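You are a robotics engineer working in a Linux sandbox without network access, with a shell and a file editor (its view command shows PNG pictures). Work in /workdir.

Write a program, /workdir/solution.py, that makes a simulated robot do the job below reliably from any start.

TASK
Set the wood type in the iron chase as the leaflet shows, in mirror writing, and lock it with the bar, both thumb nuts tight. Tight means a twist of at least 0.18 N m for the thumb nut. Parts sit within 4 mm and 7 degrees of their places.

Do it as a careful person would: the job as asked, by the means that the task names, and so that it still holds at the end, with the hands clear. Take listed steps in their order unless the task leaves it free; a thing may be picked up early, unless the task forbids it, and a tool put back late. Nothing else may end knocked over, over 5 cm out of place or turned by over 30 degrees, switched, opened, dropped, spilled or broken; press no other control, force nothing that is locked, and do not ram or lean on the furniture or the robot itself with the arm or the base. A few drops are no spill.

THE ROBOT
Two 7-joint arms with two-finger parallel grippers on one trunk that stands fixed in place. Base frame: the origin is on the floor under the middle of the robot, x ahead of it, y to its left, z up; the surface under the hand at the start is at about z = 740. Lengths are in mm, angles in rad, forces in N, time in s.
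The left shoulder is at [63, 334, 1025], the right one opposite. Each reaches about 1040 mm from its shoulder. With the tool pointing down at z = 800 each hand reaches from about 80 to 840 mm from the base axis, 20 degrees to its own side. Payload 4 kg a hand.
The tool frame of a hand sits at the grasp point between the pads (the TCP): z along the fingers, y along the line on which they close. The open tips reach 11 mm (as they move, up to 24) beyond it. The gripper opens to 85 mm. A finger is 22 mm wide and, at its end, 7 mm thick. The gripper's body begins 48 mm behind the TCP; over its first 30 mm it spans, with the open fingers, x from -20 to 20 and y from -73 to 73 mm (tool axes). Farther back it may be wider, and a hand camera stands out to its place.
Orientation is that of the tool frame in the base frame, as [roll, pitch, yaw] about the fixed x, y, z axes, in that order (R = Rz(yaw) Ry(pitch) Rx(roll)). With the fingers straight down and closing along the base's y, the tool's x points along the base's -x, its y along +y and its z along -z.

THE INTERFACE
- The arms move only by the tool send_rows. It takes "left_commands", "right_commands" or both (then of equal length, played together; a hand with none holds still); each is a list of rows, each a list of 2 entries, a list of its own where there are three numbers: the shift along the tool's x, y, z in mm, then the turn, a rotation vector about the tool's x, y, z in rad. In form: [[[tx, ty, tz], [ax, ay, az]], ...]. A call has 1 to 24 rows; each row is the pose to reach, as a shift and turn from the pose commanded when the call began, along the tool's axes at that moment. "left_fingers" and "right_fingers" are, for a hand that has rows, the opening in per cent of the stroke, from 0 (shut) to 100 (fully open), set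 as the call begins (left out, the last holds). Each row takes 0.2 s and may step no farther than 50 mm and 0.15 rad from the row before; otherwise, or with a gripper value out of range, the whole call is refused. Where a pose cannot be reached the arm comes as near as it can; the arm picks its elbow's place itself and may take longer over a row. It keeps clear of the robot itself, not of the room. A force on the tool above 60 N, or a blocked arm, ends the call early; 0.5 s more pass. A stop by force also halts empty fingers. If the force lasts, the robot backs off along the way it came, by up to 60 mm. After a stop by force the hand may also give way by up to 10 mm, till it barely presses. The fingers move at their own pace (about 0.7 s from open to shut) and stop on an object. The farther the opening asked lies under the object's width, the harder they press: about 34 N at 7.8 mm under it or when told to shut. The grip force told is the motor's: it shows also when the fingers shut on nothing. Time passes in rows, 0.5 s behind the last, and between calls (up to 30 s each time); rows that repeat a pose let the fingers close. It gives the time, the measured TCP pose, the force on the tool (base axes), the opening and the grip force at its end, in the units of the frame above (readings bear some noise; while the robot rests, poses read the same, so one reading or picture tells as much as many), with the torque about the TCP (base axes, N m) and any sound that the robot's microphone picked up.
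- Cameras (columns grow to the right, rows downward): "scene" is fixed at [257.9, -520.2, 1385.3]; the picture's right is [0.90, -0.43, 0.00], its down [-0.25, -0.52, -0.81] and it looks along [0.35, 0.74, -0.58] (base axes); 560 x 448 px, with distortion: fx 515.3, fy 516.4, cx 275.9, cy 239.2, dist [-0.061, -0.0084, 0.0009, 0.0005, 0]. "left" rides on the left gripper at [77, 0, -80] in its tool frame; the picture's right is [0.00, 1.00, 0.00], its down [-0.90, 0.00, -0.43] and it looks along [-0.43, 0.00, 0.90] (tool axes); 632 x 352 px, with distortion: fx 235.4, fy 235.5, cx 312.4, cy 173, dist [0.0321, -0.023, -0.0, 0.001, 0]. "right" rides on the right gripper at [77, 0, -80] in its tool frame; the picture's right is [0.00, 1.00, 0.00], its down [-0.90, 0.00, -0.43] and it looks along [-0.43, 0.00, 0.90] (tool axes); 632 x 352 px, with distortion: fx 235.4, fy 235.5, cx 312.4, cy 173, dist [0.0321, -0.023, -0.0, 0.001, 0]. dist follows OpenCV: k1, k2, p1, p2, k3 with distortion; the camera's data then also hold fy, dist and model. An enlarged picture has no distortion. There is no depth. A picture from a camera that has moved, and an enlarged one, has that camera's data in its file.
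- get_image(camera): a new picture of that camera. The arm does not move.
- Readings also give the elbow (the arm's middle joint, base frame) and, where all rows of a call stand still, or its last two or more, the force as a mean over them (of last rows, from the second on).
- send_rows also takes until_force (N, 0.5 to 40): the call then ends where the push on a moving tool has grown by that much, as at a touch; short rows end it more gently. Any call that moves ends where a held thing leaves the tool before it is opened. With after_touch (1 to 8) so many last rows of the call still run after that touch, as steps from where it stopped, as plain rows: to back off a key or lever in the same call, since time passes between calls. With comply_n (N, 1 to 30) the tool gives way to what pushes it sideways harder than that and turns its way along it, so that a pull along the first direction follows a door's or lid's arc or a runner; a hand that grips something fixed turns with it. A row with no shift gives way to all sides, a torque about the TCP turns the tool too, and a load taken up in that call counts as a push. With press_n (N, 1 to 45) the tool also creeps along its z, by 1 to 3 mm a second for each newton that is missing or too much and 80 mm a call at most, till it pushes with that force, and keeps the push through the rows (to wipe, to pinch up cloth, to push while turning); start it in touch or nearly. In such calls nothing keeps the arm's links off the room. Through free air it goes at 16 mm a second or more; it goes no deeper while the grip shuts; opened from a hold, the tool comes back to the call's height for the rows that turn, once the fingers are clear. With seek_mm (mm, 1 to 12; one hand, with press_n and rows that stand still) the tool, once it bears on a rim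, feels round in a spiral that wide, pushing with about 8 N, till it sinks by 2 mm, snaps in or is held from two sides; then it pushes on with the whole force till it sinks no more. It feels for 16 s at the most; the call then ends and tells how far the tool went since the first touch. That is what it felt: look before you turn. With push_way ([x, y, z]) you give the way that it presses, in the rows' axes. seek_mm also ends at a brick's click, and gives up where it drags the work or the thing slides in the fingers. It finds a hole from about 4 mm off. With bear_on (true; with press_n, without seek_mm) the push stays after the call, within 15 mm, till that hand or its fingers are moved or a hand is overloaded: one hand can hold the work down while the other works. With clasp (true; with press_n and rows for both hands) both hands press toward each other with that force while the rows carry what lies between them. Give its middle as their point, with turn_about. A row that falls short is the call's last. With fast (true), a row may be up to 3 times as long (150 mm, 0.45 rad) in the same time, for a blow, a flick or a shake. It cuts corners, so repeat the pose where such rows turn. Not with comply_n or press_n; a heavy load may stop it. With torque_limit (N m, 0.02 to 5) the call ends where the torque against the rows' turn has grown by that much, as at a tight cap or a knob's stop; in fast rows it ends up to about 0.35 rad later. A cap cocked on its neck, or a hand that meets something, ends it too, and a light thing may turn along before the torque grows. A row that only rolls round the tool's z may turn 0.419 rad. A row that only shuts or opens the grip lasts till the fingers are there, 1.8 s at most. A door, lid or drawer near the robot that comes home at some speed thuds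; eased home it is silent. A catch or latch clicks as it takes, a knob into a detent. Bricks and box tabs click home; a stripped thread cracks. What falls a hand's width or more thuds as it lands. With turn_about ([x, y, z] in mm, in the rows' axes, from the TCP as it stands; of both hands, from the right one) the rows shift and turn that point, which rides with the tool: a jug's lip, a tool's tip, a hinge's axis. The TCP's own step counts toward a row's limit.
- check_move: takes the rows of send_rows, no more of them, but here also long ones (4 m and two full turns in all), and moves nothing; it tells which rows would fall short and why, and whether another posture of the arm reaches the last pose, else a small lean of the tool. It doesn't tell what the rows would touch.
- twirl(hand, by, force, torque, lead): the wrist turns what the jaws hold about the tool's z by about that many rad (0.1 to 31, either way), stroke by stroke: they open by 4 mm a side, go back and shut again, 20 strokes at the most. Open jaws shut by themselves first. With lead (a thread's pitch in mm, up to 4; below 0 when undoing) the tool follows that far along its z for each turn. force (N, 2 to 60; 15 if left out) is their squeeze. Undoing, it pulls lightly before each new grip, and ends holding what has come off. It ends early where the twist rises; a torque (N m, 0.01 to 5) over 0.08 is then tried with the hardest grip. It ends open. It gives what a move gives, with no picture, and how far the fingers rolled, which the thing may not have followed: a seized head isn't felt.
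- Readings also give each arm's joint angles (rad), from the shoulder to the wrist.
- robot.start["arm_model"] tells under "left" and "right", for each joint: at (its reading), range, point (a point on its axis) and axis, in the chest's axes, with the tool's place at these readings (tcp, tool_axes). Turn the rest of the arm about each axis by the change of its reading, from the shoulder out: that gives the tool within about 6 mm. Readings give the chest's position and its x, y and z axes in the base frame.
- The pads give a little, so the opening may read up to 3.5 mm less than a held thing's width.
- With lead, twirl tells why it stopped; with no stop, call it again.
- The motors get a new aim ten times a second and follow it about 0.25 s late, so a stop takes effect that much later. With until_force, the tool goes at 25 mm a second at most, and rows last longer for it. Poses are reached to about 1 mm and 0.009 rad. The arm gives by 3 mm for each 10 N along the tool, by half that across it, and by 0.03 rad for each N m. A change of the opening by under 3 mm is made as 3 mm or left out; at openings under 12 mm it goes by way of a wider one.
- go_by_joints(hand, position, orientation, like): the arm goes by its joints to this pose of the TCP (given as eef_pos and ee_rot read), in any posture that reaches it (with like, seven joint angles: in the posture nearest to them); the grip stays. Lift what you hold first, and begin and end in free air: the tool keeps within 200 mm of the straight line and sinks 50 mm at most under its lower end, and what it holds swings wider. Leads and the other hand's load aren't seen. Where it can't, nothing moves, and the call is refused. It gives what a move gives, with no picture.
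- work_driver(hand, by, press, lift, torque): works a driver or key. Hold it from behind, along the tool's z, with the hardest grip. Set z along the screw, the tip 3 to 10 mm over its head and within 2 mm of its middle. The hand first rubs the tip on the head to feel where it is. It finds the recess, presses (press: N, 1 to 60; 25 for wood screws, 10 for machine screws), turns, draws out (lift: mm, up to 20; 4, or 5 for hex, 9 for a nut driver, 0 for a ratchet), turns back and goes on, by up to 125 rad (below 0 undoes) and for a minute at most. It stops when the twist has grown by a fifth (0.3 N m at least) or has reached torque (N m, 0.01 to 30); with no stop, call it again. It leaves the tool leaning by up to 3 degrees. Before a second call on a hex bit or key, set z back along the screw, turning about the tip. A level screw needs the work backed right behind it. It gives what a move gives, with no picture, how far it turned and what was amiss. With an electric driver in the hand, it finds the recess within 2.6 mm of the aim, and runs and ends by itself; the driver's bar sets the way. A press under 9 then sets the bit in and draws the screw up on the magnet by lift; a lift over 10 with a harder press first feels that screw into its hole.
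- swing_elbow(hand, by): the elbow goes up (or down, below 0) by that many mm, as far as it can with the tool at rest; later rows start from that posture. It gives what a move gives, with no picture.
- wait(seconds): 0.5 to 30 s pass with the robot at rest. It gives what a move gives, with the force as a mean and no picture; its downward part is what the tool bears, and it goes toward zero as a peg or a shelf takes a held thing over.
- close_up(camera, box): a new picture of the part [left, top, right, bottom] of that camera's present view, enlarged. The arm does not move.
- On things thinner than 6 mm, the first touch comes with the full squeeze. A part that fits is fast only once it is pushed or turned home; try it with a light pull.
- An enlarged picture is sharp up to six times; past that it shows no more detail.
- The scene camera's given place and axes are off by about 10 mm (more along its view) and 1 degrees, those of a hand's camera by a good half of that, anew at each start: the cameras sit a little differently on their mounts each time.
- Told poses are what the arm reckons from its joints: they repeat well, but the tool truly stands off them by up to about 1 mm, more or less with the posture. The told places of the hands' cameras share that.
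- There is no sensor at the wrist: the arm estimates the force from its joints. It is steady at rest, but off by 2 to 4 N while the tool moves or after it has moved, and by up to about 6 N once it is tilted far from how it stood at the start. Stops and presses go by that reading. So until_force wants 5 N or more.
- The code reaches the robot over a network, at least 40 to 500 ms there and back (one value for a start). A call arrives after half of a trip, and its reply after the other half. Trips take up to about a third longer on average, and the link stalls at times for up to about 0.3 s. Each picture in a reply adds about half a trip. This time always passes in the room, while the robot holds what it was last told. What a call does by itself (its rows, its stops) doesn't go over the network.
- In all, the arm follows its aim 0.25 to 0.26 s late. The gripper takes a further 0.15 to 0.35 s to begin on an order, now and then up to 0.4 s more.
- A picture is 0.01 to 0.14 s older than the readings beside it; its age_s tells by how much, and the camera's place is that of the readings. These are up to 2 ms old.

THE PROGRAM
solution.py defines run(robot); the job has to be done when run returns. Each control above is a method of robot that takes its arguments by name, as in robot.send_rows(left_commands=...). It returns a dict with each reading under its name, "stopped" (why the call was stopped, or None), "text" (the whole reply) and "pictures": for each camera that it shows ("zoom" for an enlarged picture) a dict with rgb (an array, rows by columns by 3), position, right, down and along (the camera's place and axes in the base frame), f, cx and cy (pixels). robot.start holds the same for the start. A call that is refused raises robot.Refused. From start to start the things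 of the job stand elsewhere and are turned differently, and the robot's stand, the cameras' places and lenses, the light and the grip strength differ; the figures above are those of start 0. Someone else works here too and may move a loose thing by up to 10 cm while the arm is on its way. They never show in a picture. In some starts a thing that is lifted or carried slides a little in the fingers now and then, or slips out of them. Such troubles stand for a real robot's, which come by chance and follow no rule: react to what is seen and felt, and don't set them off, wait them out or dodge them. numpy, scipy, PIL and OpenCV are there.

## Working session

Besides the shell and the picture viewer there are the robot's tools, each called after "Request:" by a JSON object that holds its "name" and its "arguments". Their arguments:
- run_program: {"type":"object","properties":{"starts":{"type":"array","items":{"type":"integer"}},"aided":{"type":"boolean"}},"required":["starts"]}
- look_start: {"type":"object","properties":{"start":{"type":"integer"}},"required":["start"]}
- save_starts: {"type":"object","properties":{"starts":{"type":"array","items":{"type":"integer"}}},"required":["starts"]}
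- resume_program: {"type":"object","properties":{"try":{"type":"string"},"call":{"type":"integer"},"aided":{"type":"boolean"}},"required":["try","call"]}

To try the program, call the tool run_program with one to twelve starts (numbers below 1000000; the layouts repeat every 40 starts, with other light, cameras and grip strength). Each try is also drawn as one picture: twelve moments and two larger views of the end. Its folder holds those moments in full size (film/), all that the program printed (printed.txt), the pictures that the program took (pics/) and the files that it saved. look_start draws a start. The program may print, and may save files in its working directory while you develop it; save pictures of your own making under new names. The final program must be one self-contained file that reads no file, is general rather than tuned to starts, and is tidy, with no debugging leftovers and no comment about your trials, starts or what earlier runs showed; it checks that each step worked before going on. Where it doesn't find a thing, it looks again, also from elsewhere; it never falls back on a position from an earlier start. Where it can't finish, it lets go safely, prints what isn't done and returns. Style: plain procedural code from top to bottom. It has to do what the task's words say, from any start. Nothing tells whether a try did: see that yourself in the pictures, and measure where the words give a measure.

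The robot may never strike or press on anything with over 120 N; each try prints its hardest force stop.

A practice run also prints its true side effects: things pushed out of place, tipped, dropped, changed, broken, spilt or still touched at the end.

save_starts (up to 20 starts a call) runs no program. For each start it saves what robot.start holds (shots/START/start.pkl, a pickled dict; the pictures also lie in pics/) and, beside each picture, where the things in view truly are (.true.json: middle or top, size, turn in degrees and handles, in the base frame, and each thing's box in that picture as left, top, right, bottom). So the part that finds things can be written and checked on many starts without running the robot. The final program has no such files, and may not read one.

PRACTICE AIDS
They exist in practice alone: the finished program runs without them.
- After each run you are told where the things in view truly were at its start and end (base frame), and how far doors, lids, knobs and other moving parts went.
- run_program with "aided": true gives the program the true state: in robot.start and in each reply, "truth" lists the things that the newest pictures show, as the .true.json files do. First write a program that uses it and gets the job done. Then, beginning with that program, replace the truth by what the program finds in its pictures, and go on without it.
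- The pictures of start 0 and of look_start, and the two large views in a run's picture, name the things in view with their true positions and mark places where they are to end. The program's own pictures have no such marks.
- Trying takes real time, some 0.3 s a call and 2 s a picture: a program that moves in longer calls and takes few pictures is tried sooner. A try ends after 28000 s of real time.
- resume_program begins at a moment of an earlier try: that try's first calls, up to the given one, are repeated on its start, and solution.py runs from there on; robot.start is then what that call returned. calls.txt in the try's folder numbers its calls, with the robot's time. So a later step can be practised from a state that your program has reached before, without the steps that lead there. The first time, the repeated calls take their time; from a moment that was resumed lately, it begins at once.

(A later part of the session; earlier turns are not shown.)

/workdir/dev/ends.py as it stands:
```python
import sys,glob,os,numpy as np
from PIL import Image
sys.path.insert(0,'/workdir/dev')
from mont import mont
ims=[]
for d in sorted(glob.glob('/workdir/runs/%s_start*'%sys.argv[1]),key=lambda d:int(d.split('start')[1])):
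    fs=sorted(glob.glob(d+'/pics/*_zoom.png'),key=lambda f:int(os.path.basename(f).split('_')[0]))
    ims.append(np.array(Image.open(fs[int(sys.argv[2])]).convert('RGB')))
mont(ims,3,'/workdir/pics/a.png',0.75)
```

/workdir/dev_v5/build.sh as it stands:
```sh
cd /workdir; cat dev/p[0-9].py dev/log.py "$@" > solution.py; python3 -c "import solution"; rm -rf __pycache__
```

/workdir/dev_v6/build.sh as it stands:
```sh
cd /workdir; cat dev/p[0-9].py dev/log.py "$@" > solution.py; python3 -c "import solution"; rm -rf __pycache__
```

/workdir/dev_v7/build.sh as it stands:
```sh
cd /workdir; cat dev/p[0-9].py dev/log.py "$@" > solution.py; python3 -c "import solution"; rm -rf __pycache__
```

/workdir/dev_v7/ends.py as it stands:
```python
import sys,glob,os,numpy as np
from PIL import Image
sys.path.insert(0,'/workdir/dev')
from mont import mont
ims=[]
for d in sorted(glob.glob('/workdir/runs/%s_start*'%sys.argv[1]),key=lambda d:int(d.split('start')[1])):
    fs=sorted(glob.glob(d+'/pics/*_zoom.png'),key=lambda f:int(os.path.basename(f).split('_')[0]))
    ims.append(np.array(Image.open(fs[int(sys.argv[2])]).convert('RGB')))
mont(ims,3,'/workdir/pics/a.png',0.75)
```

```bash
cd /workdir && cat runs/059_start30/log.txt | cut -c1-170 | grep -v stroke | head -110
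```

```text
709 == set_part bar call 368  
709 plan bar bar [377.08 140.51 752.77] ('left', True, 2.9, 42.0, 0)  
713 pick bar left [ 1.61  0.29 -0.12] m0.67 #0
728 grip bar [-1.35 -0.3   0.97] [0.37 0.54 0.12] m0.67 #1
728 chase [-0.95  0.11  0.  ] -0.15 m0.51 #2
730 grip bar [ 0.05 -0.01 -0.03] [-0.11 -0.21 -0.1 ] m0.76 #3
730 chase [ 0.   -0.28  0.  ] 0.10 m0.87 #4
734 lower [ 0.29 -0.39 23.25] [2.1, -0.5, 2.2] True  
739 lower [ 0.09  0.41 23.25] [1.5, 0.2, 1.6] True  
744 lower [ 0.38  0.41 21.45] [0.6, 0.7, 3.0] True  
749 lower [ 0.29  0.11 23.25] [1.5, 0.2, 2.2] True  
755 lower [ 0.19  0.52 23.15] [1.0, 0.0, 0.8] True  
760 lower [-0.01  0.71 23.35] [1.9, 0.9, 2.1] True  
772 grip bar [-0.08 -0.02 -0.23] [-0.15  0.44  0.09] m0.37 #5
787 inspect_bar [378.69 140.8  758.  ] [379.48 140.55 753.46] 0.67  
787 note ('bar', array([379.5, 140.6, 753.5]), 1, 0.67) True  
796 chase [ 0.5  -0.23  0.  ] 0.10 m0.57 #6
796 sits T [-0.73  0.34 -0.07] [ 0.7  -0.08 -0.1 ] m0.60 #7
796 sits H [ 0.1  -0.88  0.31] [-2.93  0.04  0.06] m0.66 #8
796 sits A [0.1  0.89 0.29] [ 2.99 -0.3   0.03] m0.64 #9
796 sits N [ 0.1  -0.66  0.13] [-2.34 -0.81 -0.2 ] m0.70 #10
796 sits K [-0.04  0.18 -0.02] [ 0.61 -0.38 -0.15] m0.35 #11
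796 sits Y [-0.02  0.25  0.18] [ 2.47 -0.39  0.23] m0.60 #12
796 sits O [-0.05  0.04 -0.04] [ 1.78  0.42 -0.36] m0.54 #13
796 sits U [-0.26 -0.14  0.5 ] [-1.09  0.28 -0.15] m0.64 #14
796 sits red leaf [ 0.04 -0.83  1.06] [-3.23 -1.96  0.26] m0.70 #15
796 sits green leaf [0.11 0.22 0.21] [-1.86 -1.63  0.19] m0.35 #16
802 chase [-0.01  0.82  0.  ] -0.02 m0.57 #17
802 sits T [0.13 0.5  0.36] [ 0.28 -1.26 -0.22] m0.43 #18
802 sits H [ 0.2  -0.97 -0.06] [-1.79 -0.58  0.25] m0.42 #19
802 sits A [0.11 0.89 0.15] [ 2.24  0.05 -0.16] m0.38 #20
802 sits K [-0.23  0.14  0.18] [-0.36 -0.94  0.31] m0.26 #21
802 sits green leaf [-0.5   0.39  0.3 ] [ 1.56  0.05 -0.61] m0.32 #22
809 chase [ 0.36 -0.62  0.  ] -0.05 m0.53 #23
809 sits K [-0.78 -0.09 -0.16] [-0.2   1.2   0.23] m0.32 #24
809 sits green leaf [-0.66 -0.41  0.07] [-2.76 -0.89 -0.48] m0.24 #25
812 chase [-0.71 -0.03  0.  ] 0.06 m0.70 #26
812 sits K [ 0.59  0.34 -0.19] [ 1.17 -0.79 -0.08] m0.24 #27
812 sits green leaf [-0.45 -0.24  0.03] [-0.25 -0.36 -0.23] m0.25 #28
812 == learn_bench  call 432  
840 spot_chase 0.78 [636.  60. 767.]  
859 calibrated left [635.31  59.3  767.  ] 89.90 6 m0.52 
861 chase [-0.3  -0.36  0.  ] -0.11 m0.62 #29
861 sits T [0. 0. 0.] [0. 0. 0.] m0.00 #30
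861 sits H [-0.21 -1.11 -0.01] [-2.97  0.    0.3 ] m0.60 #31
861 sits A [0.32 0.94 0.62] [ 2.48 -0.26  0.27] m0.62 #32
861 sits N [-0.04 -0.81  0.19] [-1.6  -1.15 -0.03] m0.66 #33
861 sits K [0.16 0.15 0.13] [ 0.39 -0.36 -0.03] m0.37 #34
861 sits Y [ 0.28 -0.75  0.75] [-2.87 -0.35  0.05] m0.67 #35
861 sits O [-0.36 -0.05 -0.2 ] [ 1.78 -0.08 -0.13] m0.54 #36
861 sits U [ 0.07 -0.09  0.54] [-0.8   0.53 -0.09] m0.62 #37
861 sits red leaf [ 0.28 -0.77  0.68] [-3.09 -0.92 -0.01] m0.63 #38
861 sits green leaf [0.45 0.23 0.25] [-1.8  -1.36  0.39] m0.36 #39
864 chase [0.26 0.93 0.  ] 0.10 m0.47 #40
864 sits T [-0.04  0.27  0.67] [ 0.78 -1.21 -0.08] m0.44 #41
864 sits H [ 0.14 -0.62  0.09] [-1.67 -0.01  0.31] m0.45 #42
864 sits A [0.4  0.74 0.01] [ 2.48 -1.49 -0.57] m0.42 #43
864 sits K [-0.55  0.04  0.  ] [ 0.35 -0.06  0.21] m0.25 #44
864 sits red leaf [-0.45 -0.33  0.96] [ 2.92 -0.99  0.35] m0.66 #45
864 sits green leaf [-0.65 -0.03  0.07] [ 1.98 -0.05 -0.39] m0.30 #46
871 chase [ 0.67 -1.24  0.  ] 0.01 m0.48 #47
871 sits K [1.   0.34 0.32] [ 0.09  0.65 -1.01] m0.29 #48
871 sits red leaf [-0.11 -0.78  0.21] [-2.91 -1.26 -0.47] m0.50 #49
871 sits green leaf [-0.97 -0.45 -0.61] [-2.22 -0.14 -0.36] m0.24 #50
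874 chase [-1.42  0.55  0.  ] -0.04 m0.54 #51
874 sits K [0.89 0.22 0.14] [ 0.8  -0.36 -0.39] m0.23 #52
874 sits green leaf [-0.41 -0.57  0.13] [-1.18  0.64 -0.38] m0.28 #53
874 == set_part K call 472  
901 surveying 491  
915 bore 0.91 0.30  
915 note ('nut', array([432.1, -43.4, 749.3]), 0, 0.73) True  
926 note ('green leaf', array([611.4,  96.9, 769.3]), 1, 0.79) True  
936 note ('K', array([658.5,  97. , 769.2]), 0, 0.78) True  
936 plan K K [658.46  97.02 769.19] ('left', True, 3.5, 26.0, 0)  
946 pick K left [ 0.15 -0.21  0.15] m0.85 #54
957 grip K [ 1.01 -0.45 -0.76] [-0.17  0.31 -0.06] m0.77 #55
957 chase [ 1.22 -0.7   0.  ] -0.15 m0.61 #56
962 lower [-0.31 -0.25  1.23] [0.2, 0.0, 4.0] False  
964 slide [-0.53  0.3   1.71] [-0.8, 3.5, 4.6] False  
969 sits K [-0.66  1.12  1.35] [ 0.73 -0.78  0.45] m0.75 #57
969 == set_part green leaf call 531  
969 plan green leaf green leaf [611.41  96.94 769.29] ('left', True, 3.0, 26.0, 0)  
972 pick green leaf left [ 0.26 -0.3   0.23] m0.81 #58
982 grip green leaf [ 0.92 -0.4  -0.26] [ 0.06 -0.32 -0.13] m0.69 #59
982 chase [-0.2   1.12  0.  ] 0.39 m0.50 #60
988 lower [-0.72 -0.59  1.01] [-1.4, 0.4, 3.3] False  
990 slide [ 0.05 -0.45  1.4 ] [-0.6, 2.9, 2.5] False  
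995 sits green leaf [-0.44  0.16  1.56] [ 0.59 -0.87  0.38] m0.69 #61
997 chase [ 0.19 -0.23  0.  ] -0.16 m0.68 #62
997 sits T [-0.59  0.7   0.79] [ 1.88  1.34 -0.44] m0.59 #63
997 sits H [-0.15 -0.97  0.  ] [-2.17  0.94 -0.01] m0.59 #64
997 sits A [-0.02  0.96 -0.24] [ 2.33 -0.09  0.05] m0.61 #65
997 sits N [ 0.32 -0.87 -0.04] [-2.24 -0.96 -0.2 ] m0.66 #66
997 sits K [-0.13  0.9   0.21] [ 2.3   0.72 -0.15] m0.72 #67
997 sits Y [-0.05 -0.85  0.36] [-1.29  0.51 -0.07] m0.52 #68
997 sits O [0.04 0.1  0.31] [0.54 0.19 0.55] m0.48 #69
997 sits U [-0.23 -0.29  0.01] [-0.91  0.71  0.18] m0.55 #70
997 sits red leaf [ 0.1  -0.67  1.01] [-2.62 -2.06  0.19] m0.64 #71
997 sits green leaf [0.24 0.17 1.1 ] [-2.37 -0.1   0.36] m0.72 #72
999 chase [0.46 0.43 0.  ] -0.02 m0.57 #73
999 sits K [-0.23  0.    0.91] [ 2.39 -1.21  0.27] m0.59 #74
999 sits green leaf [-0.25 -0.29  1.47] [ 1.33  0.01 -0.05] m0.64 #75
999 plan bar bar [379.48 140.55 753.46] ('left', True, 2.9, 42.0, 0)  
1007 pick bar left [ 1.01 -0.16 -0.26] m0.69 #76
1021 grip bar [-1.21 -0.23  0.74] [0.18 0.14 0.38] m0.69 #77
1021 chase [-1.7  -0.47  0.  ] 0.04 m0.49 #78
1024 grip bar [ 0.3  -0.03 -0.22] [-0.06  0.34  0.  ] m0.80 #79
1024 chase [-0.    0.29  0.  ] 0.02 m0.58 #80
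1029 lower [ 0.05 -0.05  2.27] [0.4, -0.2, 4.3] False  
1034 sits bar [0.3  0.09 1.57] [ 1.72 -0.05 -0.16] m0.42 #81
```

```bash
cd /workdir && sh dev/build.sh && cat dev/rep.sh
```

```text
# usage: rep.sh RUN
for r in /workdir/runs/$1_start*; do echo "== $(basename $r): $(tail -1 $r/printed.txt | cut -c1-150) | t=$(tail -1 $r/log.txt | cut -d' ' -f1) plans=$(grep -c ' plan ' $r/log.txt) surveys=$(grep -c surveying $r/log.txt) swings=$(grep -c 'elbow swing' $r/log.txt) maxelbow=$(grep ' left ' $r/trace.txt | sed 's/.*\] \[\([^]]*\)\] \[[^]]*\] [0-9.]*$/\1/' | cut -d, -f2 | sort -n | tail -1)"; grep -E "EVENT|touched|missed|clear " $r/log.txt | cut -c1-130 | head -${2:-5}; done
```

Request:
{"name": "run_program", "arguments": {"starts": [70,110,131,132,133,134,135,136,137,138,139,140]}}

```text
start 70: the program ran to its end; ended at 1210 s after 612 calls; force stops 0; side effects: none; picture: runs/060_start70/film.png
truly, at the start (base frame, mm): iron chase middle [635.0, 60.0, 763.0], turned -90.0 degrees; letter t block middle [648.0, 340.0, 752.0], turned -91.0 degrees; letter h block middle [451.0, -102.0, 751.0], turned -104.0 degrees; letter a block middle [763.0, 188.0, 761.0], turned 89.0 degrees; letter n block middle [773.0, 28.0, 761.0], turned 170.0 degrees; letter k block middle [499.0, 127.0, 761.0], turned 103.0 degrees; red leaf block middle [598.0, 179.0, 761.0], turned 119.0 degrees; letter y block middle [707.0, -128.0, 761.0], turned -90.0 degrees; letter o block middle [722.0, 204.0, 761.0], turned 164.0 degrees; letter u block middle [655.0, 248.0, 761.0], turned -36.0 degrees; green leaf block middle [542.0, -107.0, 761.0], turned -143.0 degrees; locking bar middle [378.0, 141.0, 754.0], turned -1.0 degrees; thumb nut middle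 [428.0, 122.0, 748.0], turned 107.0 degrees; thumb nut middle [432.0, -43.0, 748.0], turned -126.0 degrees; yellow leaf blotter middle [527.0, -263.0, 763.0], turned -90.0 degrees; press lid middle [625.0, -263.0, 767.0], turned -90.0 degrees
truly, at the end (base frame, mm): iron chase middle [635.0, 60.0, 763.0], turned -90.0 degrees; letter t block middle [659.0, 1.0, 769.0], turned -90.0 degrees; letter h block middle [660.0, 22.0, 769.0], turned 90.0 degrees; letter a block middle [660.0, 46.0, 769.0], turned -90.0 degrees; letter n block middle [660.0, 69.0, 769.0], turned -90.0 degrees; letter k block middle [660.0, 91.0, 769.0], turned -90.0 degrees; red leaf block middle [612.0, 3.0, 769.0], turned -90.0 degrees; letter y block middle [611.0, 26.0, 769.0], turned -90.0 degrees; letter o block middle [612.0, 47.0, 769.0], turned 90.0 degrees; letter u block middle [612.0, 68.0, 769.0], turned -90.0 degrees; green leaf block middle [612.0, 90.0, 769.0], turned -90.0 degrees; locking bar middle [636.0, 115.0, 772.0], turned -90.0 degrees; thumb nut middle [703.0, 115.0, 780.0], turned 23.0 degrees; thumb nut middle [567.0, 115.0, 780.0], turned 139.0 degrees; wing nut middle [530.0, -392.0, 758.0], turned 0.0 degrees; yellow leaf blotter middle [527.0, -263.0, 763.0], turned -90.0 degrees
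The type is set and locked, both thumb nuts tight.

start 110: the program ran to its end; ended at 1309 s after 653 calls; force stops 0; side effects: none; picture: runs/060_start110/film.png
truly, at the start (base frame, mm): iron chase middle [635.0, 60.0, 763.0], turned -90.0 degrees; letter t block middle [648.0, 340.0, 752.0], turned -91.0 degrees; letter h block middle [451.0, -102.0, 751.0], turned -104.0 degrees; letter a block middle [763.0, 188.0, 761.0], turned 89.0 degrees; letter n block middle [773.0, 28.0, 761.0], turned 170.0 degrees; letter k block middle [499.0, 127.0, 761.0], turned 103.0 degrees; red leaf block middle [598.0, 179.0, 761.0], turned 119.0 degrees; letter y block middle [707.0, -128.0, 761.0], turned -90.0 degrees; letter o block middle [722.0, 204.0, 761.0], turned 164.0 degrees; letter u block middle [655.0, 248.0, 761.0], turned -36.0 degrees; green leaf block middle [542.0, -107.0, 761.0], turned -143.0 degrees; locking bar middle [378.0, 141.0, 754.0], turned -1.0 degrees; thumb nut middle [428.0, 122.0, 748.0], turned 107.0 degrees; thumb nut middle [432.0, -43.0, 748.0], turned -126.0 degrees; yellow leaf blotter middle [527.0, -263.0, 763.0], turned -90.0 degrees; press lid middle [625.0, -263.0, 767.0], turned -90.0 degrees
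truly, at the end (base frame, mm): iron chase middle [634.0, 59.0, 763.0], turned -90.0 degrees; letter t block middle [658.0, 1.0, 769.0], turned -90.0 degrees; letter h block middle [657.0, 22.0, 769.0], turned 90.0 degrees; letter a block middle [658.0, 45.0, 769.0], turned -90.0 degrees; letter n block middle [657.0, 68.0, 769.0], turned 90.0 degrees; letter k block middle [658.0, 90.0, 769.0], turned -90.0 degrees; red leaf block middle [610.0, 3.0, 769.0], turned -90.0 degrees; letter y block middle [609.0, 25.0, 769.0], turned -90.0 degrees; letter o block middle [609.0, 47.0, 769.0], turned 90.0 degrees; letter u block middle [609.0, 67.0, 769.0], turned -90.0 degrees; green leaf block middle [609.0, 89.0, 769.0], turned -90.0 degrees; locking bar middle [634.0, 115.0, 772.0], turned -90.0 degrees; thumb nut middle [566.0, 114.0, 780.0], turned 23.0 degrees; thumb nut middle [702.0, 115.0, 780.0], turned -131.0 degrees; wing nut middle [530.0, -392.0, 758.0], turned 0.0 degrees; yellow leaf blotter middle [527.0, -263.0, 763.0], turned -90.0 degrees
A part has slipped out of the fingers.
A part is not in its place yet and is taken again: nut.
The type is set and locked, both thumb nuts tight.

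start 131: the program ran to its end; ended at 1429 s after 716 calls; force stops 0; side effects: none; picture: runs/060_start131/film.png
truly, at the start (base frame, mm): iron chase middle [689.0, 63.0, 763.0], turned 14.0 degrees; letter t block middle [553.0, 343.0, 752.0], turned -124.0 degrees; letter h block middle [571.0, -109.0, 761.0], turned -104.0 degrees; letter a block middle [703.0, 330.0, 752.0], turned 123.0 degrees; letter n block middle [689.0, -107.0, 761.0], turned -94.0 degrees; letter k block middle [391.0, 228.0, 752.0], turned 71.0 degrees; red leaf block middle [769.0, 206.0, 761.0], turned -145.0 degrees; letter y block middle [489.0, -105.0, 761.0], turned 88.0 degrees; letter o block middle [551.0, 83.0, 761.0], turned 78.0 degrees; letter u block middle [663.0, 237.0, 761.0], turned -69.0 degrees; green leaf block middle [414.0, 24.0, 752.0], turned -138.0 degrees; locking bar middle [507.0, 60.0, 763.0], turned 0.0 degrees; thumb nut middle [508.0, 259.0, 757.0], turned 66.0 degrees; thumb nut middle [413.0, 146.0, 748.0], turned -174.0 degrees; yellow leaf blotter middle [527.0, -263.0, 763.0], turned -90.0 degrees; blue project board middle [625.0, 60.0, 744.0], turned -90.0 degrees
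truly, at the end (base frame, mm): iron chase middle [690.0, 64.0, 763.0], turned 13.0 degrees; letter t block middle [741.0, 100.0, 769.0], turned 13.0 degrees; letter h block middle [721.0, 96.0, 769.0], turned 13.0 degrees; letter a block middle [699.0, 90.0, 769.0], turned 13.0 degrees; letter n block middle [676.0, 85.0, 769.0], turned 13.0 degrees; letter k block middle [654.0, 80.0, 769.0], turned 13.0 degrees; red leaf block middle [751.0, 54.0, 769.0], turned 13.0 degrees; letter y block middle [729.0, 48.0, 769.0], turned 13.0 degrees; letter o block middle [708.0, 44.0, 769.0], turned -167.0 degrees; letter u block middle [688.0, 39.0, 769.0], turned 13.0 degrees; green leaf block middle [667.0, 34.0, 769.0], turned 14.0 degrees; locking bar middle [637.0, 51.0, 772.0], turned 13.0 degrees; thumb nut middle [620.0, 117.0, 780.0], turned -112.0 degrees; thumb nut middle [652.0, -15.0, 780.0], turned 146.0 degrees; wing nut middle [530.0, -392.0, 758.0], turned 0.0 degrees; yellow leaf blotter middle [527.0, -263.0, 763.0], turned -90.0 degrees
A part has slipped out of the fingers.
A part has slipped out of the fingers.
The type is set and locked, both thumb nuts tight.

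start 132: the program ran to its end; ended at 1322 s after 664 calls; force stops 0; side effects: none; picture: runs/060_start132/film.png
truly, at the start (base frame, mm): iron chase middle [609.0, 78.0, 763.0], turned 90.0 degrees; letter t block middle [803.0, 125.0, 750.0], turned -107.0 degrees; letter h block middle [691.0, -132.0, 761.0], turned -115.0 degrees; letter a block middle [524.0, 268.0, 761.0], turned 47.0 degrees; letter n block middle [752.0, 83.0, 761.0], turned -81.0 degrees; letter k block middle [391.0, 204.0, 752.0], turned -166.0 degrees; red leaf block middle [476.0, 264.0, 761.0], turned -154.0 degrees; letter y block middle [495.0, -123.0, 761.0], turned -136.0 degrees; letter o block middle [749.0, 218.0, 761.0], turned 114.0 degrees; letter u block middle [597.0, 333.0, 752.0], turned 106.0 degrees; green leaf block middle [454.0, 100.0, 752.0], turned 55.0 degrees; locking bar middle [390.0, 78.0, 754.0], turned -167.0 degrees; thumb nut middle [755.0, 29.0, 757.0], turned -42.0 degrees; thumb nut middle [494.0, 179.0, 757.0], turned 170.0 degrees; yellow leaf blotter middle [527.0, -263.0, 763.0], turned -90.0 degrees; blue project board middle [625.0, 60.0, 744.0], turned -90.0 degrees
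truly, at the end (base frame, mm): iron chase middle [608.0, 78.0, 763.0], turned 90.0 degrees; letter t block middle [584.0, 136.0, 769.0], turned 90.0 degrees; letter h block middle [585.0, 115.0, 769.0], turned 90.0 degrees; letter a block middle [584.0, 92.0, 769.0], turned 90.0 degrees; letter n block middle [584.0, 69.0, 769.0], turned -90.0 degrees; letter k block middle [585.0, 47.0, 769.0], turned 90.0 degrees; red leaf block middle [632.0, 134.0, 769.0], turned 90.0 degrees; letter y block middle [632.0, 112.0, 769.0], turned 90.0 degrees; letter o block middle [632.0, 90.0, 769.0], turned -90.0 degrees; letter u block middle [632.0, 70.0, 769.0], turned 90.0 degrees; green leaf block middle [632.0, 48.0, 769.0], turned 90.0 degrees; locking bar middle [609.0, 22.0, 772.0], turned 90.0 degrees; thumb nut middle [540.0, 23.0, 780.0], turned -127.0 degrees; thumb nut middle [676.0, 23.0, 780.0], turned 46.0 degrees; wing nut middle [530.0, -392.0, 758.0], turned 0.0 degrees; yellow leaf blotter middle [527.0, -263.0, 763.0], turned -90.0 degrees
The type is set and locked, both thumb nuts tight.

start 133: the program ran to its end; ended at 1232 s after 617 calls; force stops 0; side effects: none; picture: runs/060_start133/film.png
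truly, at the start (base frame, mm): iron chase middle [676.0, 65.0, 763.0], turned -176.0 degrees; letter t block middle [524.0, 306.0, 752.0], turned 100.0 degrees; letter h block middle [702.0, -123.0, 761.0], turned 156.0 degrees; letter a block middle [542.0, -95.0, 761.0], turned -52.0 degrees; letter n block middle [791.0, -64.0, 752.0], turned -18.0 degrees; letter k block middle [457.0, -69.0, 752.0], turned 36.0 degrees; red leaf block middle [573.0, 357.0, 752.0], turned -163.0 degrees; letter y block middle [635.0, -59.0, 761.0], turned 124.0 degrees; letter o block middle [610.0, -129.0, 761.0], turned -106.0 degrees; letter u block middle [419.0, 47.0, 752.0], turned -170.0 degrees; green leaf block middle [417.0, 96.0, 752.0], turned 45.0 degrees; locking bar middle [437.0, 260.0, 754.0], turned -153.0 degrees; thumb nut middle [700.0, 342.0, 748.0], turned -57.0 degrees; thumb nut middle [397.0, -47.0, 748.0], turned 37.0 degrees; yellow leaf blotter middle [527.0, -263.0, 763.0], turned -90.0 degrees; blue project board middle [625.0, 60.0, 744.0], turned -90.0 degrees
truly, at the end (base frame, mm): iron chase middle [675.0, 64.0, 763.0], turned -176.0 degrees; letter t block middle [619.0, 37.0, 769.0], turned -176.0 degrees; letter h block middle [640.0, 38.0, 769.0], turned 3.0 degrees; letter a block middle [663.0, 39.0, 769.0], turned -177.0 degrees; letter n block middle [686.0, 41.0, 769.0], turned 4.0 degrees; letter k block middle [708.0, 42.0, 769.0], turned -176.0 degrees; red leaf block middle [617.0, 85.0, 769.0], turned -176.0 degrees; letter y block middle [640.0, 87.0, 769.0], turned -176.0 degrees; letter o block middle [661.0, 88.0, 769.0], turned -176.0 degrees; letter u block middle [682.0, 89.0, 769.0], turned -176.0 degrees; green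 leaf block middle [704.0, 90.0, 769.0], turned -176.0 degrees; locking bar middle [731.0, 68.0, 772.0], turned 4.0 degrees; thumb nut middle [726.0, 136.0, 780.0], turned -12.0 degrees; thumb nut middle [735.0, 0.0, 780.0], turned -70.0 degrees; wing nut middle [530.0, -392.0, 758.0], turned 0.0 degrees; yellow leaf blotter middle [527.0, -263.0, 763.0], turned -90.0 degrees
The type is set and locked, both thumb nuts tight.

start 134: the program ran to its end; ended at 1286 s after 663 calls; force stops 0; side effects: none; picture: runs/060_start134/film.png
truly, at the start (base frame, mm): iron chase middle [635.0, 160.0, 763.0], turned -90.0 degrees; letter t block middle [369.0, 291.0, 752.0], turned -13.0 degrees; letter h block middle [442.0, 329.0, 752.0], turned -11.0 degrees; letter a block middle [413.0, 134.0, 752.0], turned 139.0 degrees; letter n block middle [463.0, 9.0, 757.0], turned -50.0 degrees; letter k block middle [748.0, 150.0, 761.0], turned -149.0 degrees; red leaf block middle [688.0, 438.0, 752.0], turned -122.0 degrees; letter y block middle [414.0, 53.0, 752.0], turned -92.0 degrees; letter o block middle [639.0, 30.0, 761.0], turned 13.0 degrees; letter u block middle [624.0, 393.0, 756.0], turned 21.0 degrees; green leaf block middle [491.0, -37.0, 761.0], turned -161.0 degrees; locking bar middle [507.0, 160.0, 763.0], turned 0.0 degrees; thumb nut middle [753.0, 228.0, 757.0], turned 15.0 degrees; thumb nut middle [617.0, 336.0, 757.0], turned 8.0 degrees; yellow leaf blotter middle [527.0, -163.0, 763.0], turned -90.0 degrees; press lid middle [625.0, -163.0, 767.0], turned -90.0 degrees
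truly, at the end (base frame, mm): iron chase middle [635.0, 161.0, 763.0], turned -90.0 degrees; letter t block middle [658.0, 103.0, 769.0], turned -90.0 degrees; letter h block middle [659.0, 124.0, 769.0], turned -90.0 degrees; letter a block middle [659.0, 147.0, 769.0], turned -90.0 degrees; letter n block middle [659.0, 170.0, 769.0], turned 90.0 degrees; letter k block middle [659.0, 192.0, 769.0], turned -90.0 degrees; red leaf block middle [610.0, 105.0, 769.0], turned -90.0 degrees; letter y block middle [611.0, 127.0, 769.0], turned -90.0 degrees; letter o block middle [611.0, 149.0, 769.0], turned 90.0 degrees; letter u block middle [611.0, 169.0, 769.0], turned -90.0 degrees; green leaf block middle [611.0, 191.0, 769.0], turned -90.0 degrees; locking bar middle [635.0, 217.0, 772.0], turned -90.0 degrees; thumb nut middle [567.0, 216.0, 780.0], turned 47.0 degrees; thumb nut middle [703.0, 216.0, 780.0], turned -92.0 degrees; steel washer middle [530.0, -349.0, 760.0], turned -90.0 degrees; steel washer middle [530.0, -401.0, 760.0], turned -90.0 degrees
A part was not picked up and is looked for again: green leaf.
The type is set and locked, both thumb nuts tight.

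start 135: the program ran to its end; ended at 1243 s after 626 calls; force stops 0; side effects: none; picture: runs/060_start135/film.png
truly, at the start (base frame, mm): iron chase middle [702.0, 73.0, 763.0], turned 89.0 degrees; letter t block middle [573.0, 32.0, 761.0], turned -96.0 degrees; letter h block middle [697.0, -108.0, 761.0], turned 74.0 degrees; letter a block middle [522.0, 318.0, 752.0], turned 77.0 degrees; letter n block middle [404.0, -32.0, 752.0], turned -127.0 degrees; letter k block middle [653.0, -38.0, 761.0], turned -4.0 degrees; red leaf block middle [745.0, 370.0, 752.0], turned -62.0 degrees; letter y block middle [482.0, -43.0, 761.0], turned -136.0 degrees; letter o block middle [519.0, 12.0, 761.0], turned -177.0 degrees; letter u block middle [584.0, 322.0, 752.0], turned 46.0 degrees; green leaf block middle [555.0, 259.0, 761.0], turned 50.0 degrees; locking bar middle [398.0, 94.0, 754.0], turned -29.0 degrees; thumb nut middle [662.0, 238.0, 757.0], turned -73.0 degrees; thumb nut middle [494.0, 120.0, 757.0], turned 94.0 degrees; yellow leaf blotter middle [527.0, -263.0, 763.0], turned -90.0 degrees; blue project board middle [625.0, 60.0, 744.0], turned -90.0 degrees
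truly, at the end (base frame, mm): iron chase middle [702.0, 72.0, 763.0], turned 89.0 degrees; letter t block middle [679.0, 131.0, 769.0], turned 89.0 degrees; letter h block middle [679.0, 110.0, 769.0], turned 89.0 degrees; letter a block middle [678.0, 87.0, 769.0], turned 89.0 degrees; letter n block middle [677.0, 63.0, 769.0], turned 89.0 degrees; letter k block middle [677.0, 41.0, 769.0], turned 89.0 degrees; red leaf block middle [727.0, 128.0, 769.0], turned 89.0 degrees; letter y block middle [726.0, 105.0, 769.0], turned 89.0 degrees; letter o block middle [726.0, 84.0, 769.0], turned -91.0 degrees; letter u block middle [725.0, 63.0, 769.0], turned 89.0 degrees; green leaf block middle [725.0, 41.0, 769.0], turned 89.0 degrees; locking bar middle [701.0, 16.0, 772.0], turned 89.0 degrees; thumb nut middle [633.0, 18.0, 780.0], turned -171.0 degrees; thumb nut middle [769.0, 15.0, 780.0], turned -21.0 degrees; wing nut middle [530.0, -392.0, 758.0], turned 0.0 degrees; yellow leaf blotter middle [527.0, -263.0, 763.0], turned -90.0 degrees
The type is set and locked, both thumb nuts tight.

start 136: the program ran to its end; ended at 1307 s after 644 calls; force stops 0; side effects: none; picture: runs/060_start136/film.png
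truly, at the start (base frame, mm): iron chase middle [635.0, 60.0, 763.0], turned -90.0 degrees; letter t block middle [600.0, 213.0, 761.0], turned -142.0 degrees; letter h block middle [509.0, -87.0, 761.0], turned 3.0 degrees; letter a block middle [445.0, 232.0, 753.0], turned 89.0 degrees; letter n block middle [519.0, 70.0, 761.0], turned 170.0 degrees; letter k block middle [749.0, 24.0, 761.0], turned 28.0 degrees; red leaf block middle [506.0, 163.0, 761.0], turned 92.0 degrees; letter y block middle [793.0, 17.0, 752.0], turned -176.0 degrees; letter o block middle [760.0, -27.0, 761.0], turned 121.0 degrees; letter u block middle [751.0, 186.0, 761.0], turned 18.0 degrees; green leaf block middle [593.0, -64.0, 761.0], turned -171.0 degrees; locking bar middle [378.0, 74.0, 754.0], turned 173.0 degrees; thumb nut middle [582.0, 351.0, 748.0], turned 145.0 degrees; thumb nut middle [707.0, 183.0, 757.0], turned 37.0 degrees; yellow leaf blotter middle [527.0, -263.0, 763.0], turned -90.0 degrees; blue project board middle [625.0, 60.0, 744.0], turned -90.0 degrees
truly, at the end (base frame, mm): iron chase middle [635.0, 59.0, 763.0], turned -90.0 degrees; letter t block middle [658.0, 1.0, 769.0], turned -90.0 degrees; letter h block middle [659.0, 22.0, 769.0], turned 90.0 degrees; letter a block middle [659.0, 45.0, 769.0], turned -90.0 degrees; letter n block middle [659.0, 68.0, 769.0], turned 90.0 degrees; letter k block middle [659.0, 90.0, 769.0], turned -90.0 degrees; red leaf block middle [611.0, 2.0, 769.0], turned -90.0 degrees; letter y block middle [611.0, 25.0, 769.0], turned -90.0 degrees; letter o block middle [611.0, 46.0, 769.0], turned -90.0 degrees; letter u block middle [611.0, 67.0, 769.0], turned -90.0 degrees; green leaf block middle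 [611.0, 89.0, 769.0], turned -90.0 degrees; locking bar middle [635.0, 114.0, 772.0], turned 90.0 degrees; thumb nut middle [566.0, 114.0, 780.0], turned 142.0 degrees; thumb nut middle [702.0, 114.0, 780.0], turned 70.0 degrees; wing nut middle [530.0, -392.0, 758.0], turned 0.0 degrees; yellow leaf blotter middle [527.0, -263.0, 763.0], turned -90.0 degrees
The type is set and locked, both thumb nuts tight.

start 137: the program ran to its end; ended at 1469 s after 773 calls; force stops 0; side effects: none; picture: runs/060_start137/film.png
truly, at the start (base frame, mm): iron chase middle [635.0, 60.0, 763.0], turned -90.0 degrees; letter t block middle [554.0, 211.0, 761.0], turned -84.0 degrees; letter h block middle [804.0, -37.0, 751.0], turned -10.0 degrees; letter a block middle [740.0, 319.0, 752.0], turned 162.0 degrees; letter n block middle [445.0, -124.0, 751.0], turned 123.0 degrees; letter k block middle [439.0, 4.0, 752.0], turned -42.0 degrees; red leaf block middle [496.0, 225.0, 761.0], turned 83.0 degrees; letter y block middle [563.0, -126.0, 761.0], turned 32.0 degrees; letter o block middle [610.0, -113.0, 761.0], turned -44.0 degrees; letter u block middle [630.0, 346.0, 752.0], turned 39.0 degrees; green leaf block middle [789.0, 45.0, 756.0], turned -124.0 degrees; locking bar middle [416.0, 140.0, 754.0], turned 89.0 degrees; thumb nut middle [411.0, -111.0, 748.0], turned 123.0 degrees; thumb nut middle [658.0, -131.0, 757.0], turned 107.0 degrees; steel washer middle [530.0, -501.0, 760.0], turned -90.0 degrees; steel washer middle [530.0, -449.0, 760.0], turned -90.0 degrees
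truly, at the end (base frame, mm): iron chase middle [636.0, 59.0, 763.0], turned -90.0 degrees; letter t block middle [660.0, 1.0, 769.0], turned -90.0 degrees; letter h block middle [660.0, 22.0, 769.0], turned 90.0 degrees; letter a block middle [660.0, 45.0, 769.0], turned -90.0 degrees; letter n block middle [660.0, 69.0, 769.0], turned -90.0 degrees; letter k block middle [661.0, 91.0, 769.0], turned -90.0 degrees; red leaf block middle [612.0, 3.0, 769.0], turned -91.0 degrees; letter y block middle [612.0, 26.0, 769.0], turned -91.0 degrees; letter o block middle [612.0, 47.0, 769.0], turned -91.0 degrees; letter u block middle [612.0, 68.0, 769.0], turned -90.0 degrees; green leaf block middle [612.0, 90.0, 769.0], turned -91.0 degrees; locking bar middle [637.0, 115.0, 772.0], turned 90.0 degrees; thumb nut middle [568.0, 115.0, 780.0], turned 53.0 degrees; thumb nut middle [704.0, 114.0, 780.0], turned 33.0 degrees; wing nut middle [530.0, -392.0, 758.0], turned 0.0 degrees; yellow leaf blotter middle [527.0, -263.0, 763.0], turned -90.0 degrees
A part was not picked up and is looked for again: bar.
The type is set and locked, both thumb nuts tight.

start 138: the program ran to its end; ended at 1396 s after 665 calls; force stops 0; side effects: none; picture: runs/060_start138/film.png
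truly, at the start (base frame, mm): iron chase middle [635.0, 60.0, 763.0], turned -90.0 degrees; letter t block middle [503.0, 240.0, 761.0], turned -143.0 degrees; letter h block middle [751.0, 111.0, 761.0], turned 1.0 degrees; letter a block middle [756.0, 275.0, 761.0], turned 107.0 degrees; letter n block middle [725.0, -110.0, 761.0], turned -67.0 degrees; letter k block middle [617.0, 349.0, 752.0], turned -71.0 degrees; red leaf block middle [623.0, 242.0, 761.0], turned 180.0 degrees; letter y block middle [554.0, -72.0, 761.0], turned 108.0 degrees; letter o block middle [803.0, 228.0, 753.0], turned 118.0 degrees; letter u block middle [670.0, 369.0, 752.0], turned 157.0 degrees; green leaf block middle [488.0, -5.0, 761.0], turned 78.0 degrees; locking bar middle [503.0, 108.0, 763.0], turned -175.0 degrees; thumb nut middle [762.0, -33.0, 757.0], turned 135.0 degrees; thumb nut middle [754.0, 64.0, 757.0], turned -176.0 degrees; steel washer middle [530.0, -501.0, 760.0], turned -90.0 degrees; felt pad middle [527.0, -687.0, 764.0], turned -90.0 degrees
truly, at the end (base frame, mm): iron chase middle [637.0, 61.0, 763.0], turned -90.0 degrees; letter t block middle [661.0, 3.0, 769.0], turned -90.0 degrees; letter h block middle [661.0, 24.0, 769.0], turned -90.0 degrees; letter a block middle [661.0, 47.0, 769.0], turned -90.0 degrees; letter n block middle [661.0, 70.0, 769.0], turned -90.0 degrees; letter k block middle [661.0, 92.0, 769.0], turned -90.0 degrees; red leaf block middle [613.0, 5.0, 769.0], turned -90.0 degrees; letter y block middle [613.0, 27.0, 769.0], turned -90.0 degrees; letter o block middle [613.0, 49.0, 769.0], turned -90.0 degrees; letter u block middle [613.0, 69.0, 769.0], turned -90.0 degrees; green leaf block middle [613.0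, 91.0, 769.0], turned -90.0 degrees; locking bar middle [637.0, 116.0, 772.0], turned 90.0 degrees; thumb nut middle [569.0, 117.0, 780.0], turned 163.0 degrees; thumb nut middle [705.0, 116.0, 780.0], turned 74.0 degrees; wing nut middle [530.0, -392.0, 758.0], turned 0.0 degrees; yellow leaf blotter middle [527.0, -263.0, 763.0], turned -90.0 degrees
The type is set and locked, both thumb nuts tight.

start 139: the program ran to its end; ended at 1377 s after 635 calls; force stops 0; side effects: none; picture: runs/060_start139/film.png
truly, at the start (base frame, mm): iron chase middle [635.0, 60.0, 763.0], turned -90.0 degrees; letter t block middle [733.0, 265.0, 761.0], turned -91.0 degrees; letter h block middle [774.0, 56.0, 761.0], turned -161.0 degrees; letter a block middle [682.0, 324.0, 752.0], turned 159.0 degrees; letter n block middle [796.0, -22.0, 751.0], turned -124.0 degrees; letter k block middle [745.0, 352.0, 752.0], turned 51.0 degrees; red leaf block middle [585.0, 205.0, 761.0], turned -143.0 degrees; letter y block middle [402.0, 76.0, 752.0], turned -28.0 degrees; letter o block middle [541.0, -96.0, 761.0], turned -82.0 degrees; letter u block middle [714.0, 182.0, 761.0], turned 126.0 degrees; green leaf block middle [724.0, -100.0, 761.0], turned -13.0 degrees; locking bar middle [507.0, 60.0, 763.0], turned 0.0 degrees; thumb nut middle [585.0, 318.0, 748.0], turned 55.0 degrees; thumb nut middle [410.0, 153.0, 748.0], turned 4.0 degrees; yellow leaf blotter middle [527.0, -263.0, 763.0], turned -90.0 degrees; blue project board middle [625.0, 60.0, 744.0], turned -90.0 degrees
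truly, at the end (base frame, mm): iron chase middle [635.0, 60.0, 763.0], turned -90.0 degrees; letter t block middle [659.0, 2.0, 769.0], turned -90.0 degrees; letter h block middle [660.0, 23.0, 769.0], turned 90.0 degrees; letter a block middle [660.0, 46.0, 769.0], turned -90.0 degrees; letter n block middle [660.0, 69.0, 769.0], turned 90.0 degrees; letter k block middle [660.0, 91.0, 769.0], turned -90.0 degrees; red leaf block middle [612.0, 3.0, 769.0], turned -90.0 degrees; letter y block middle [611.0, 26.0, 769.0], turned -90.0 degrees; letter o block middle [611.0, 47.0, 769.0], turned 90.0 degrees; letter u block middle [612.0, 68.0, 769.0], turned -90.0 degrees; green leaf block middle [612.0, 90.0, 769.0], turned -90.0 degrees; locking bar middle [636.0, 115.0, 772.0], turned -90.0 degrees; thumb nut middle [567.0, 115.0, 780.0], turned -42.0 degrees; thumb nut middle [703.0, 115.0, 780.0], turned 12.0 degrees; wing nut middle [530.0, -392.0, 758.0], turned 0.0 degrees; yellow leaf blotter middle [527.0, -263.0, 763.0], turned -90.0 degrees
The type is set and locked, both thumb nuts tight.

start 140: the program ran to its end; ended at 1416 s after 675 calls; force stops 0; side effects: none; picture: runs/060_start140/film.png
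truly, at the start (base frame, mm): iron chase middle [635.0, 60.0, 763.0], turned -90.0 degrees; letter t block middle [767.0, 60.0, 761.0], turned 73.0 degrees; letter h block middle [598.0, -132.0, 761.0], turned 145.0 degrees; letter a block middle [577.0, 357.0, 752.0], turned -130.0 degrees; letter n block middle [755.0, -56.0, 761.0], turned 112.0 degrees; letter k block middle [638.0, 337.0, 752.0], turned -64.0 degrees; red leaf block middle [629.0, 197.0, 761.0], turned -10.0 degrees; letter y block middle [561.0, -75.0, 761.0], turned -95.0 degrees; letter o block middle [460.0, -45.0, 756.0], turned 127.0 degrees; letter u block middle [798.0, 145.0, 750.0], turned -1.0 degrees; green leaf block middle [441.0, 133.0, 752.0], turned 57.0 degrees; locking bar middle [510.0, 82.0, 763.0], turned -179.0 degrees; thumb nut middle [403.0, 60.0, 748.0], turned 39.0 degrees; thumb nut middle [583.0, 203.0, 757.0], turned 110.0 degrees; yellow leaf blotter middle [527.0, -263.0, 763.0], turned -90.0 degrees; blue project board middle [625.0, 60.0, 744.0], turned -90.0 degrees
truly, at the end (base frame, mm): iron chase middle [634.0, 60.0, 763.0], turned -90.0 degrees; letter t block middle [658.0, 2.0, 769.0], turned -90.0 degrees; letter h block middle [658.0, 23.0, 769.0], turned 90.0 degrees; letter a block middle [658.0, 46.0, 769.0], turned -90.0 degrees; letter n block middle [658.0, 69.0, 769.0], turned 90.0 degrees; letter k block middle [658.0, 91.0, 769.0], turned -90.0 degrees; red leaf block middle [610.0, 3.0, 769.0], turned -90.0 degrees; letter y block middle [610.0, 26.0, 769.0], turned -90.0 degrees; letter o block middle [610.0, 47.0, 769.0], turned -90.0 degrees; letter u block middle [610.0, 68.0, 769.0], turned -90.0 degrees; green leaf block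 middle [610.0, 90.0, 769.0], turned -90.0 degrees; locking bar middle [634.0, 116.0, 772.0], turned 90.0 degrees; thumb nut middle [566.0, 115.0, 780.0], turned -26.0 degrees; thumb nut middle [702.0, 115.0, 780.0], turned 139.0 degrees; wing nut middle [530.0, -392.0, 758.0], turned 0.0 degrees; yellow leaf blotter middle [527.0, -263.0, 763.0], turned -90.0 degrees
The type is set and locked, both thumb nuts tight.
```

```bash
cd /workdir && for f in runs/060*/log.txt; do echo "== $f"; sed -n '/== set_part bar/,/sits bar/p' $f | grep -E "grip bar| chase |lower|sits bar|missed|touched" | cut -c1-110; done; sh dev/rep.sh 060; python dev/ends.py 060 -2
```

```text
== runs/060_start110/log.txt
687 grip bar [ 0.56 -0.11  0.3 ] [-0.09  0.72  0.17] m0.75 #57
687 chase [-1.24  0.18  0.  ] 0.05 m0.79 #58
690 grip bar [ 0.05 -0.01 -0.06] [ 0.08 -0.16  0.07] m0.83 #59
690 chase [0.  0.1 0. ] -0.12 m0.98 #60
696 lower [ 0.59 -0.09  1.33] [1.0, -0.6, 3.9] False  
700 sits bar [-0.17 -0.17  0.46] [ 1.18 -0.61 -0.3 ] m0.47 #61
== runs/060_start131/log.txt
861 grip bar [-1.4   0.29  0.88] [-0.23  1.82  0.05] m0.62 #57
861 chase [ 0.1  -0.16  0.  ] -0.06 m0.51 #58
864 grip bar [ 0.04 -0.02  0.21] [-0.07 -1.17 -0.1 ] m0.66 #59
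864 chase [ 0.   -0.43  0.  ] 0.13 m0.90 #60
870 lower [-0.22  0.05  1.1 ] [0.0, -0.1, 5.8] False  
874 sits bar [-0.6   0.84  0.86] [-2.39 -0.07 -0.02] m0.58 #61
== runs/060_start132/log.txt
724 grip bar [-0.37  0.12  6.01] [-0.23  1.21  0.05] m0.64 #57
724 chase [-0.07 -0.31  0.  ] -0.07 m0.83 #58
727 grip bar [ 0.    0.06 -0.06] [ 0.09 -0.92  0.02] m0.65 #59
727 chase [0.   0.08 0.  ] -0.01 m0.96 #60
732 lower [0.41 0.2  1.45] [-1.6, 1.1, 2.6] False  
736 sits bar [ 0.1  -0.52  0.56] [ 0.17 -0.33  0.11] m0.59 #61
== runs/060_start133/log.txt
586 grip bar [ 0.44 -0.17  0.5 ] [-0.01 -0.67  0.3 ] m0.65 #55
586 chase [-0.6  -0.06  0.  ] -0.09 m0.63 #56
589 grip bar [ 0.18  0.08 -0.2 ] [ 0.09 -0.09  0.06] m0.66 #57
589 chase [-0.   -0.08  0.  ] -0.10 m0.84 #58
594 lower [0.27 0.24 1.29] [1.5, -0.8, 3.6] False  
598 sits bar [-0.31 -0.35  0.87] [ 2.31 -0.53 -0.16] m0.48 #59
== runs/060_start134/log.txt
739 grip bar [0.23 0.16 0.59] [-0.21 -1.04 -0.21] m0.80 #64
739 chase [-0.26  0.16  0.  ] -0.04 m0.77 #65
741 grip bar [ 0.24 -0.02 -0.09] [-0.06  0.58 -0.04] m0.85 #66
741 chase [0.   0.06 0.  ] -0.05 m0.96 #67
746 lower [0.4  0.27 1.32] [0.7, -2.6, 2.0] False  
750 sits bar [-0.2   0.39  0.55] [ 1.76 -0.37 -0.33] m0.55 #68
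== runs/060_start135/log.txt
576 grip bar [0.43 0.1  3.34] [ 0.03 -0.72 -0.02] m0.70 #55
576 chase [-0.6  -0.19  0.  ] -0.03 m0.74 #56
580 grip bar [ 0.04 -0.01 -0.04] [ 0.   -0.37  0.02] m0.64 #57
580 chase [-0.  -0.3  0. ] -0.13 m0.93 #58
586 lower [ 0.53 -0.    1.16] [-1.2, -1.3, 0.7] False  
589 sits bar [-0.08 -0.19 -0.  ] [-2.34  0.19  0.03] m0.59 #59
== runs/060_start136/log.txt
740 grip bar [-0.8  -0.13  1.29] [-0.04  0.34  0.22] m0.70 #59
740 chase [-0.7  -0.12  0.  ] 0.01 m0.62 #60
742 grip bar [ 0.25  0.08 -0.19] [ 0.03 -0.01  0.03] m0.82 #61
742 chase [0.   0.12 0.  ] -0.03 m0.84 #62
748 lower [ 0.14 -0.64  1.49] [-1.3, -0.5, 2.9] False  
752 sits bar [ 0.58 -0.9   0.54] [1.92 0.02 0.15] m0.45 #63
== runs/060_start137/log.txt
874 grip bar [ 0.35 -0.28 -0.26] [ 0.26 -0.29  0.06] m0.79 #67
874 chase [-0.68  0.23  0.  ] -0.06 m0.81 #68
877 grip bar [ 0.05 -0.03  0.05] [-0.04 -0.08  0.01] m0.85 #69
877 chase [ 0.   -0.04  0.  ] 0.09 m0.99 #70
882 lower [0.3  0.6  1.22] [-2.9, 0.1, 2.8] False  
885 sits bar [ 0.63 -0.11 -0.19] [ 1.13 -0.1  -0.1 ] m0.54 #71
== runs/060_start138/log.txt
782 grip bar [-2.25 -0.77  0.37] [0.55 0.14 0.01] m0.78 #59
782 chase [-0.8   0.23  0.  ] -0.09 m0.69 #60
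784 grip bar [ 0.02 -0.06 -0.01] [ 0.02 -0.15  0.01] m0.82 #61
784 chase [-0.   -0.05  0.  ] -0.11 m0.91 #62
790 lower [-0.22  0.47  1.03] [-1.7, 1.1, 0.9] False  
794 sits bar [ 0.5  -0.45  0.18] [ 1.32 -0.06  0.16] m0.56 #63
== runs/060_start139/log.txt
773 grip bar [-1.17  0.03  0.5 ] [ 0.22 -0.72 -0.06] m0.79 #63
773 chase [-0.09  0.24  0.  ] -0.11 m0.72 #64
776 grip bar [ 0.12  0.02 -0.04] [0.06 0.19 0.06] m0.81 #65
776 chase [0.   0.03 0.  ] -0.00 m0.95 #66
782 lower [-0.   -0.01  0.96] [-0.8, 1.6, 2.0] False  
786 sits bar [ 0.57 -0.26  0.17] [0.17 0.42 0.03] m0.59 #67
== runs/060_start140/log.txt
793 grip bar [0.58 0.31 0.66] [-0.05 -0.95 -0.16] m0.77 #60
793 chase [-0.01 -0.23  0.  ] -0.16 m0.78 #61
796 grip bar [ 0.21  0.06 -0.03] [-0.02  0.55 -0.04] m0.82 #62
796 chase [ 0.   -0.14  0.  ] 0.03 m0.91 #63
801 lower [ 0.65 -0.47  0.99] [-3.2, -0.2, 3.7] False  
805 sits bar [-0.16  0.36 -0.14] [ 0.08  0.22 -0.23] m0.57 #64
== runs/060_start70/log.txt
654 grip bar [-1.17  0.18  0.8 ] [-0.34 -0.38  0.07] m0.74 #57
654 chase [-0.31 -0.27  0.  ] 0.03 m0.59 #58
656 grip bar [ 0.19 -0.03  0.07] [-0.1   0.71 -0.03] m0.80 #59
656 chase [0.   0.12 0.  ] -0.03 m0.89 #60
662 lower [-0.07  0.05  1.32] [1.5, 0.5, 2.3] False  
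665 sits bar [ 0.59 -0.45  0.55] [1.98 0.07 0.12] m0.54 #61
== 060_start110: The type is set and locked, both thumb nuts tight. | t=1301 plans=15 surveys=2 swings=1 maxelbow= 412.1
716 EVENT send_rows stopped in row 1 (left hand): the held thing left the tool; the commanded pose is now the measured one []  
== 060_start131: The type is set and locked, both thumb nuts tight. | t=1422 plans=15 surveys=3 swings=0 maxelbow= 369.1
405 EVENT send_rows stopped in row 18 (left hand): the held thing left the tool; the commanded pose is now the measured one []  
601 EVENT send_rows stopped in row 19 (left hand): the held thing left the tool; the commanded pose is now the measured one []  
== 060_start132: The type is set and locked, both thumb nuts tight. | t=1315 plans=14 surveys=1 swings=0 maxelbow= 398.8
== 060_start133: The type is set and locked, both thumb nuts tight. | t=1226 plans=13 surveys=1 swings=0 maxelbow= 410.9
== 060_start134: The type is set and locked, both thumb nuts tight. | t=1281 plans=16 surveys=2 swings=0 maxelbow= 444.0
== 060_start135: The type is set and locked, both thumb nuts tight. | t=1237 plans=13 surveys=1 swings=1 maxelbow= 416.0
578 EVENT astray [-0.69  1.22 -2.82] [-0.26 -0.12  0.15]  
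== 060_start136: The type is set and locked, both thumb nuts tight. | t=1300 plans=15 surveys=1 swings=0 maxelbow= 387.0
408 EVENT r as the arm can: row 3 (row 3: joint 6 at its end (1 is at the shoulder); short by 6.0 mm and 0.105 rad)  
414 EVENT r as the arm can: row 2 (row 2: joint 6 at its end (1 is at the shoulder); short by 10.0 mm and 0.0 rad)  
== 060_start137: The type is set and locked, both thumb nuts tight. | t=1464 plans=17 surveys=2 swings=19 maxelbow= 431.0
== 060_start138: The type is set and locked, both thumb nuts tight. | t=1389 plans=15 surveys=1 swings=0 maxelbow= 405.9
== 060_start139: The type is set and locked, both thumb nuts tight. | t=1370 plans=14 surveys=1 swings=0 maxelbow= 410.8
== 060_start140: The type is set and locked, both thumb nuts tight. | t=1409 plans=15 surveys=1 swings=0 maxelbow= 348.9
== 060_start70: The type is set and locked, both thumb nuts tight. | t=1203 plans=14 surveys=1 swings=1 maxelbow= 417.1
```

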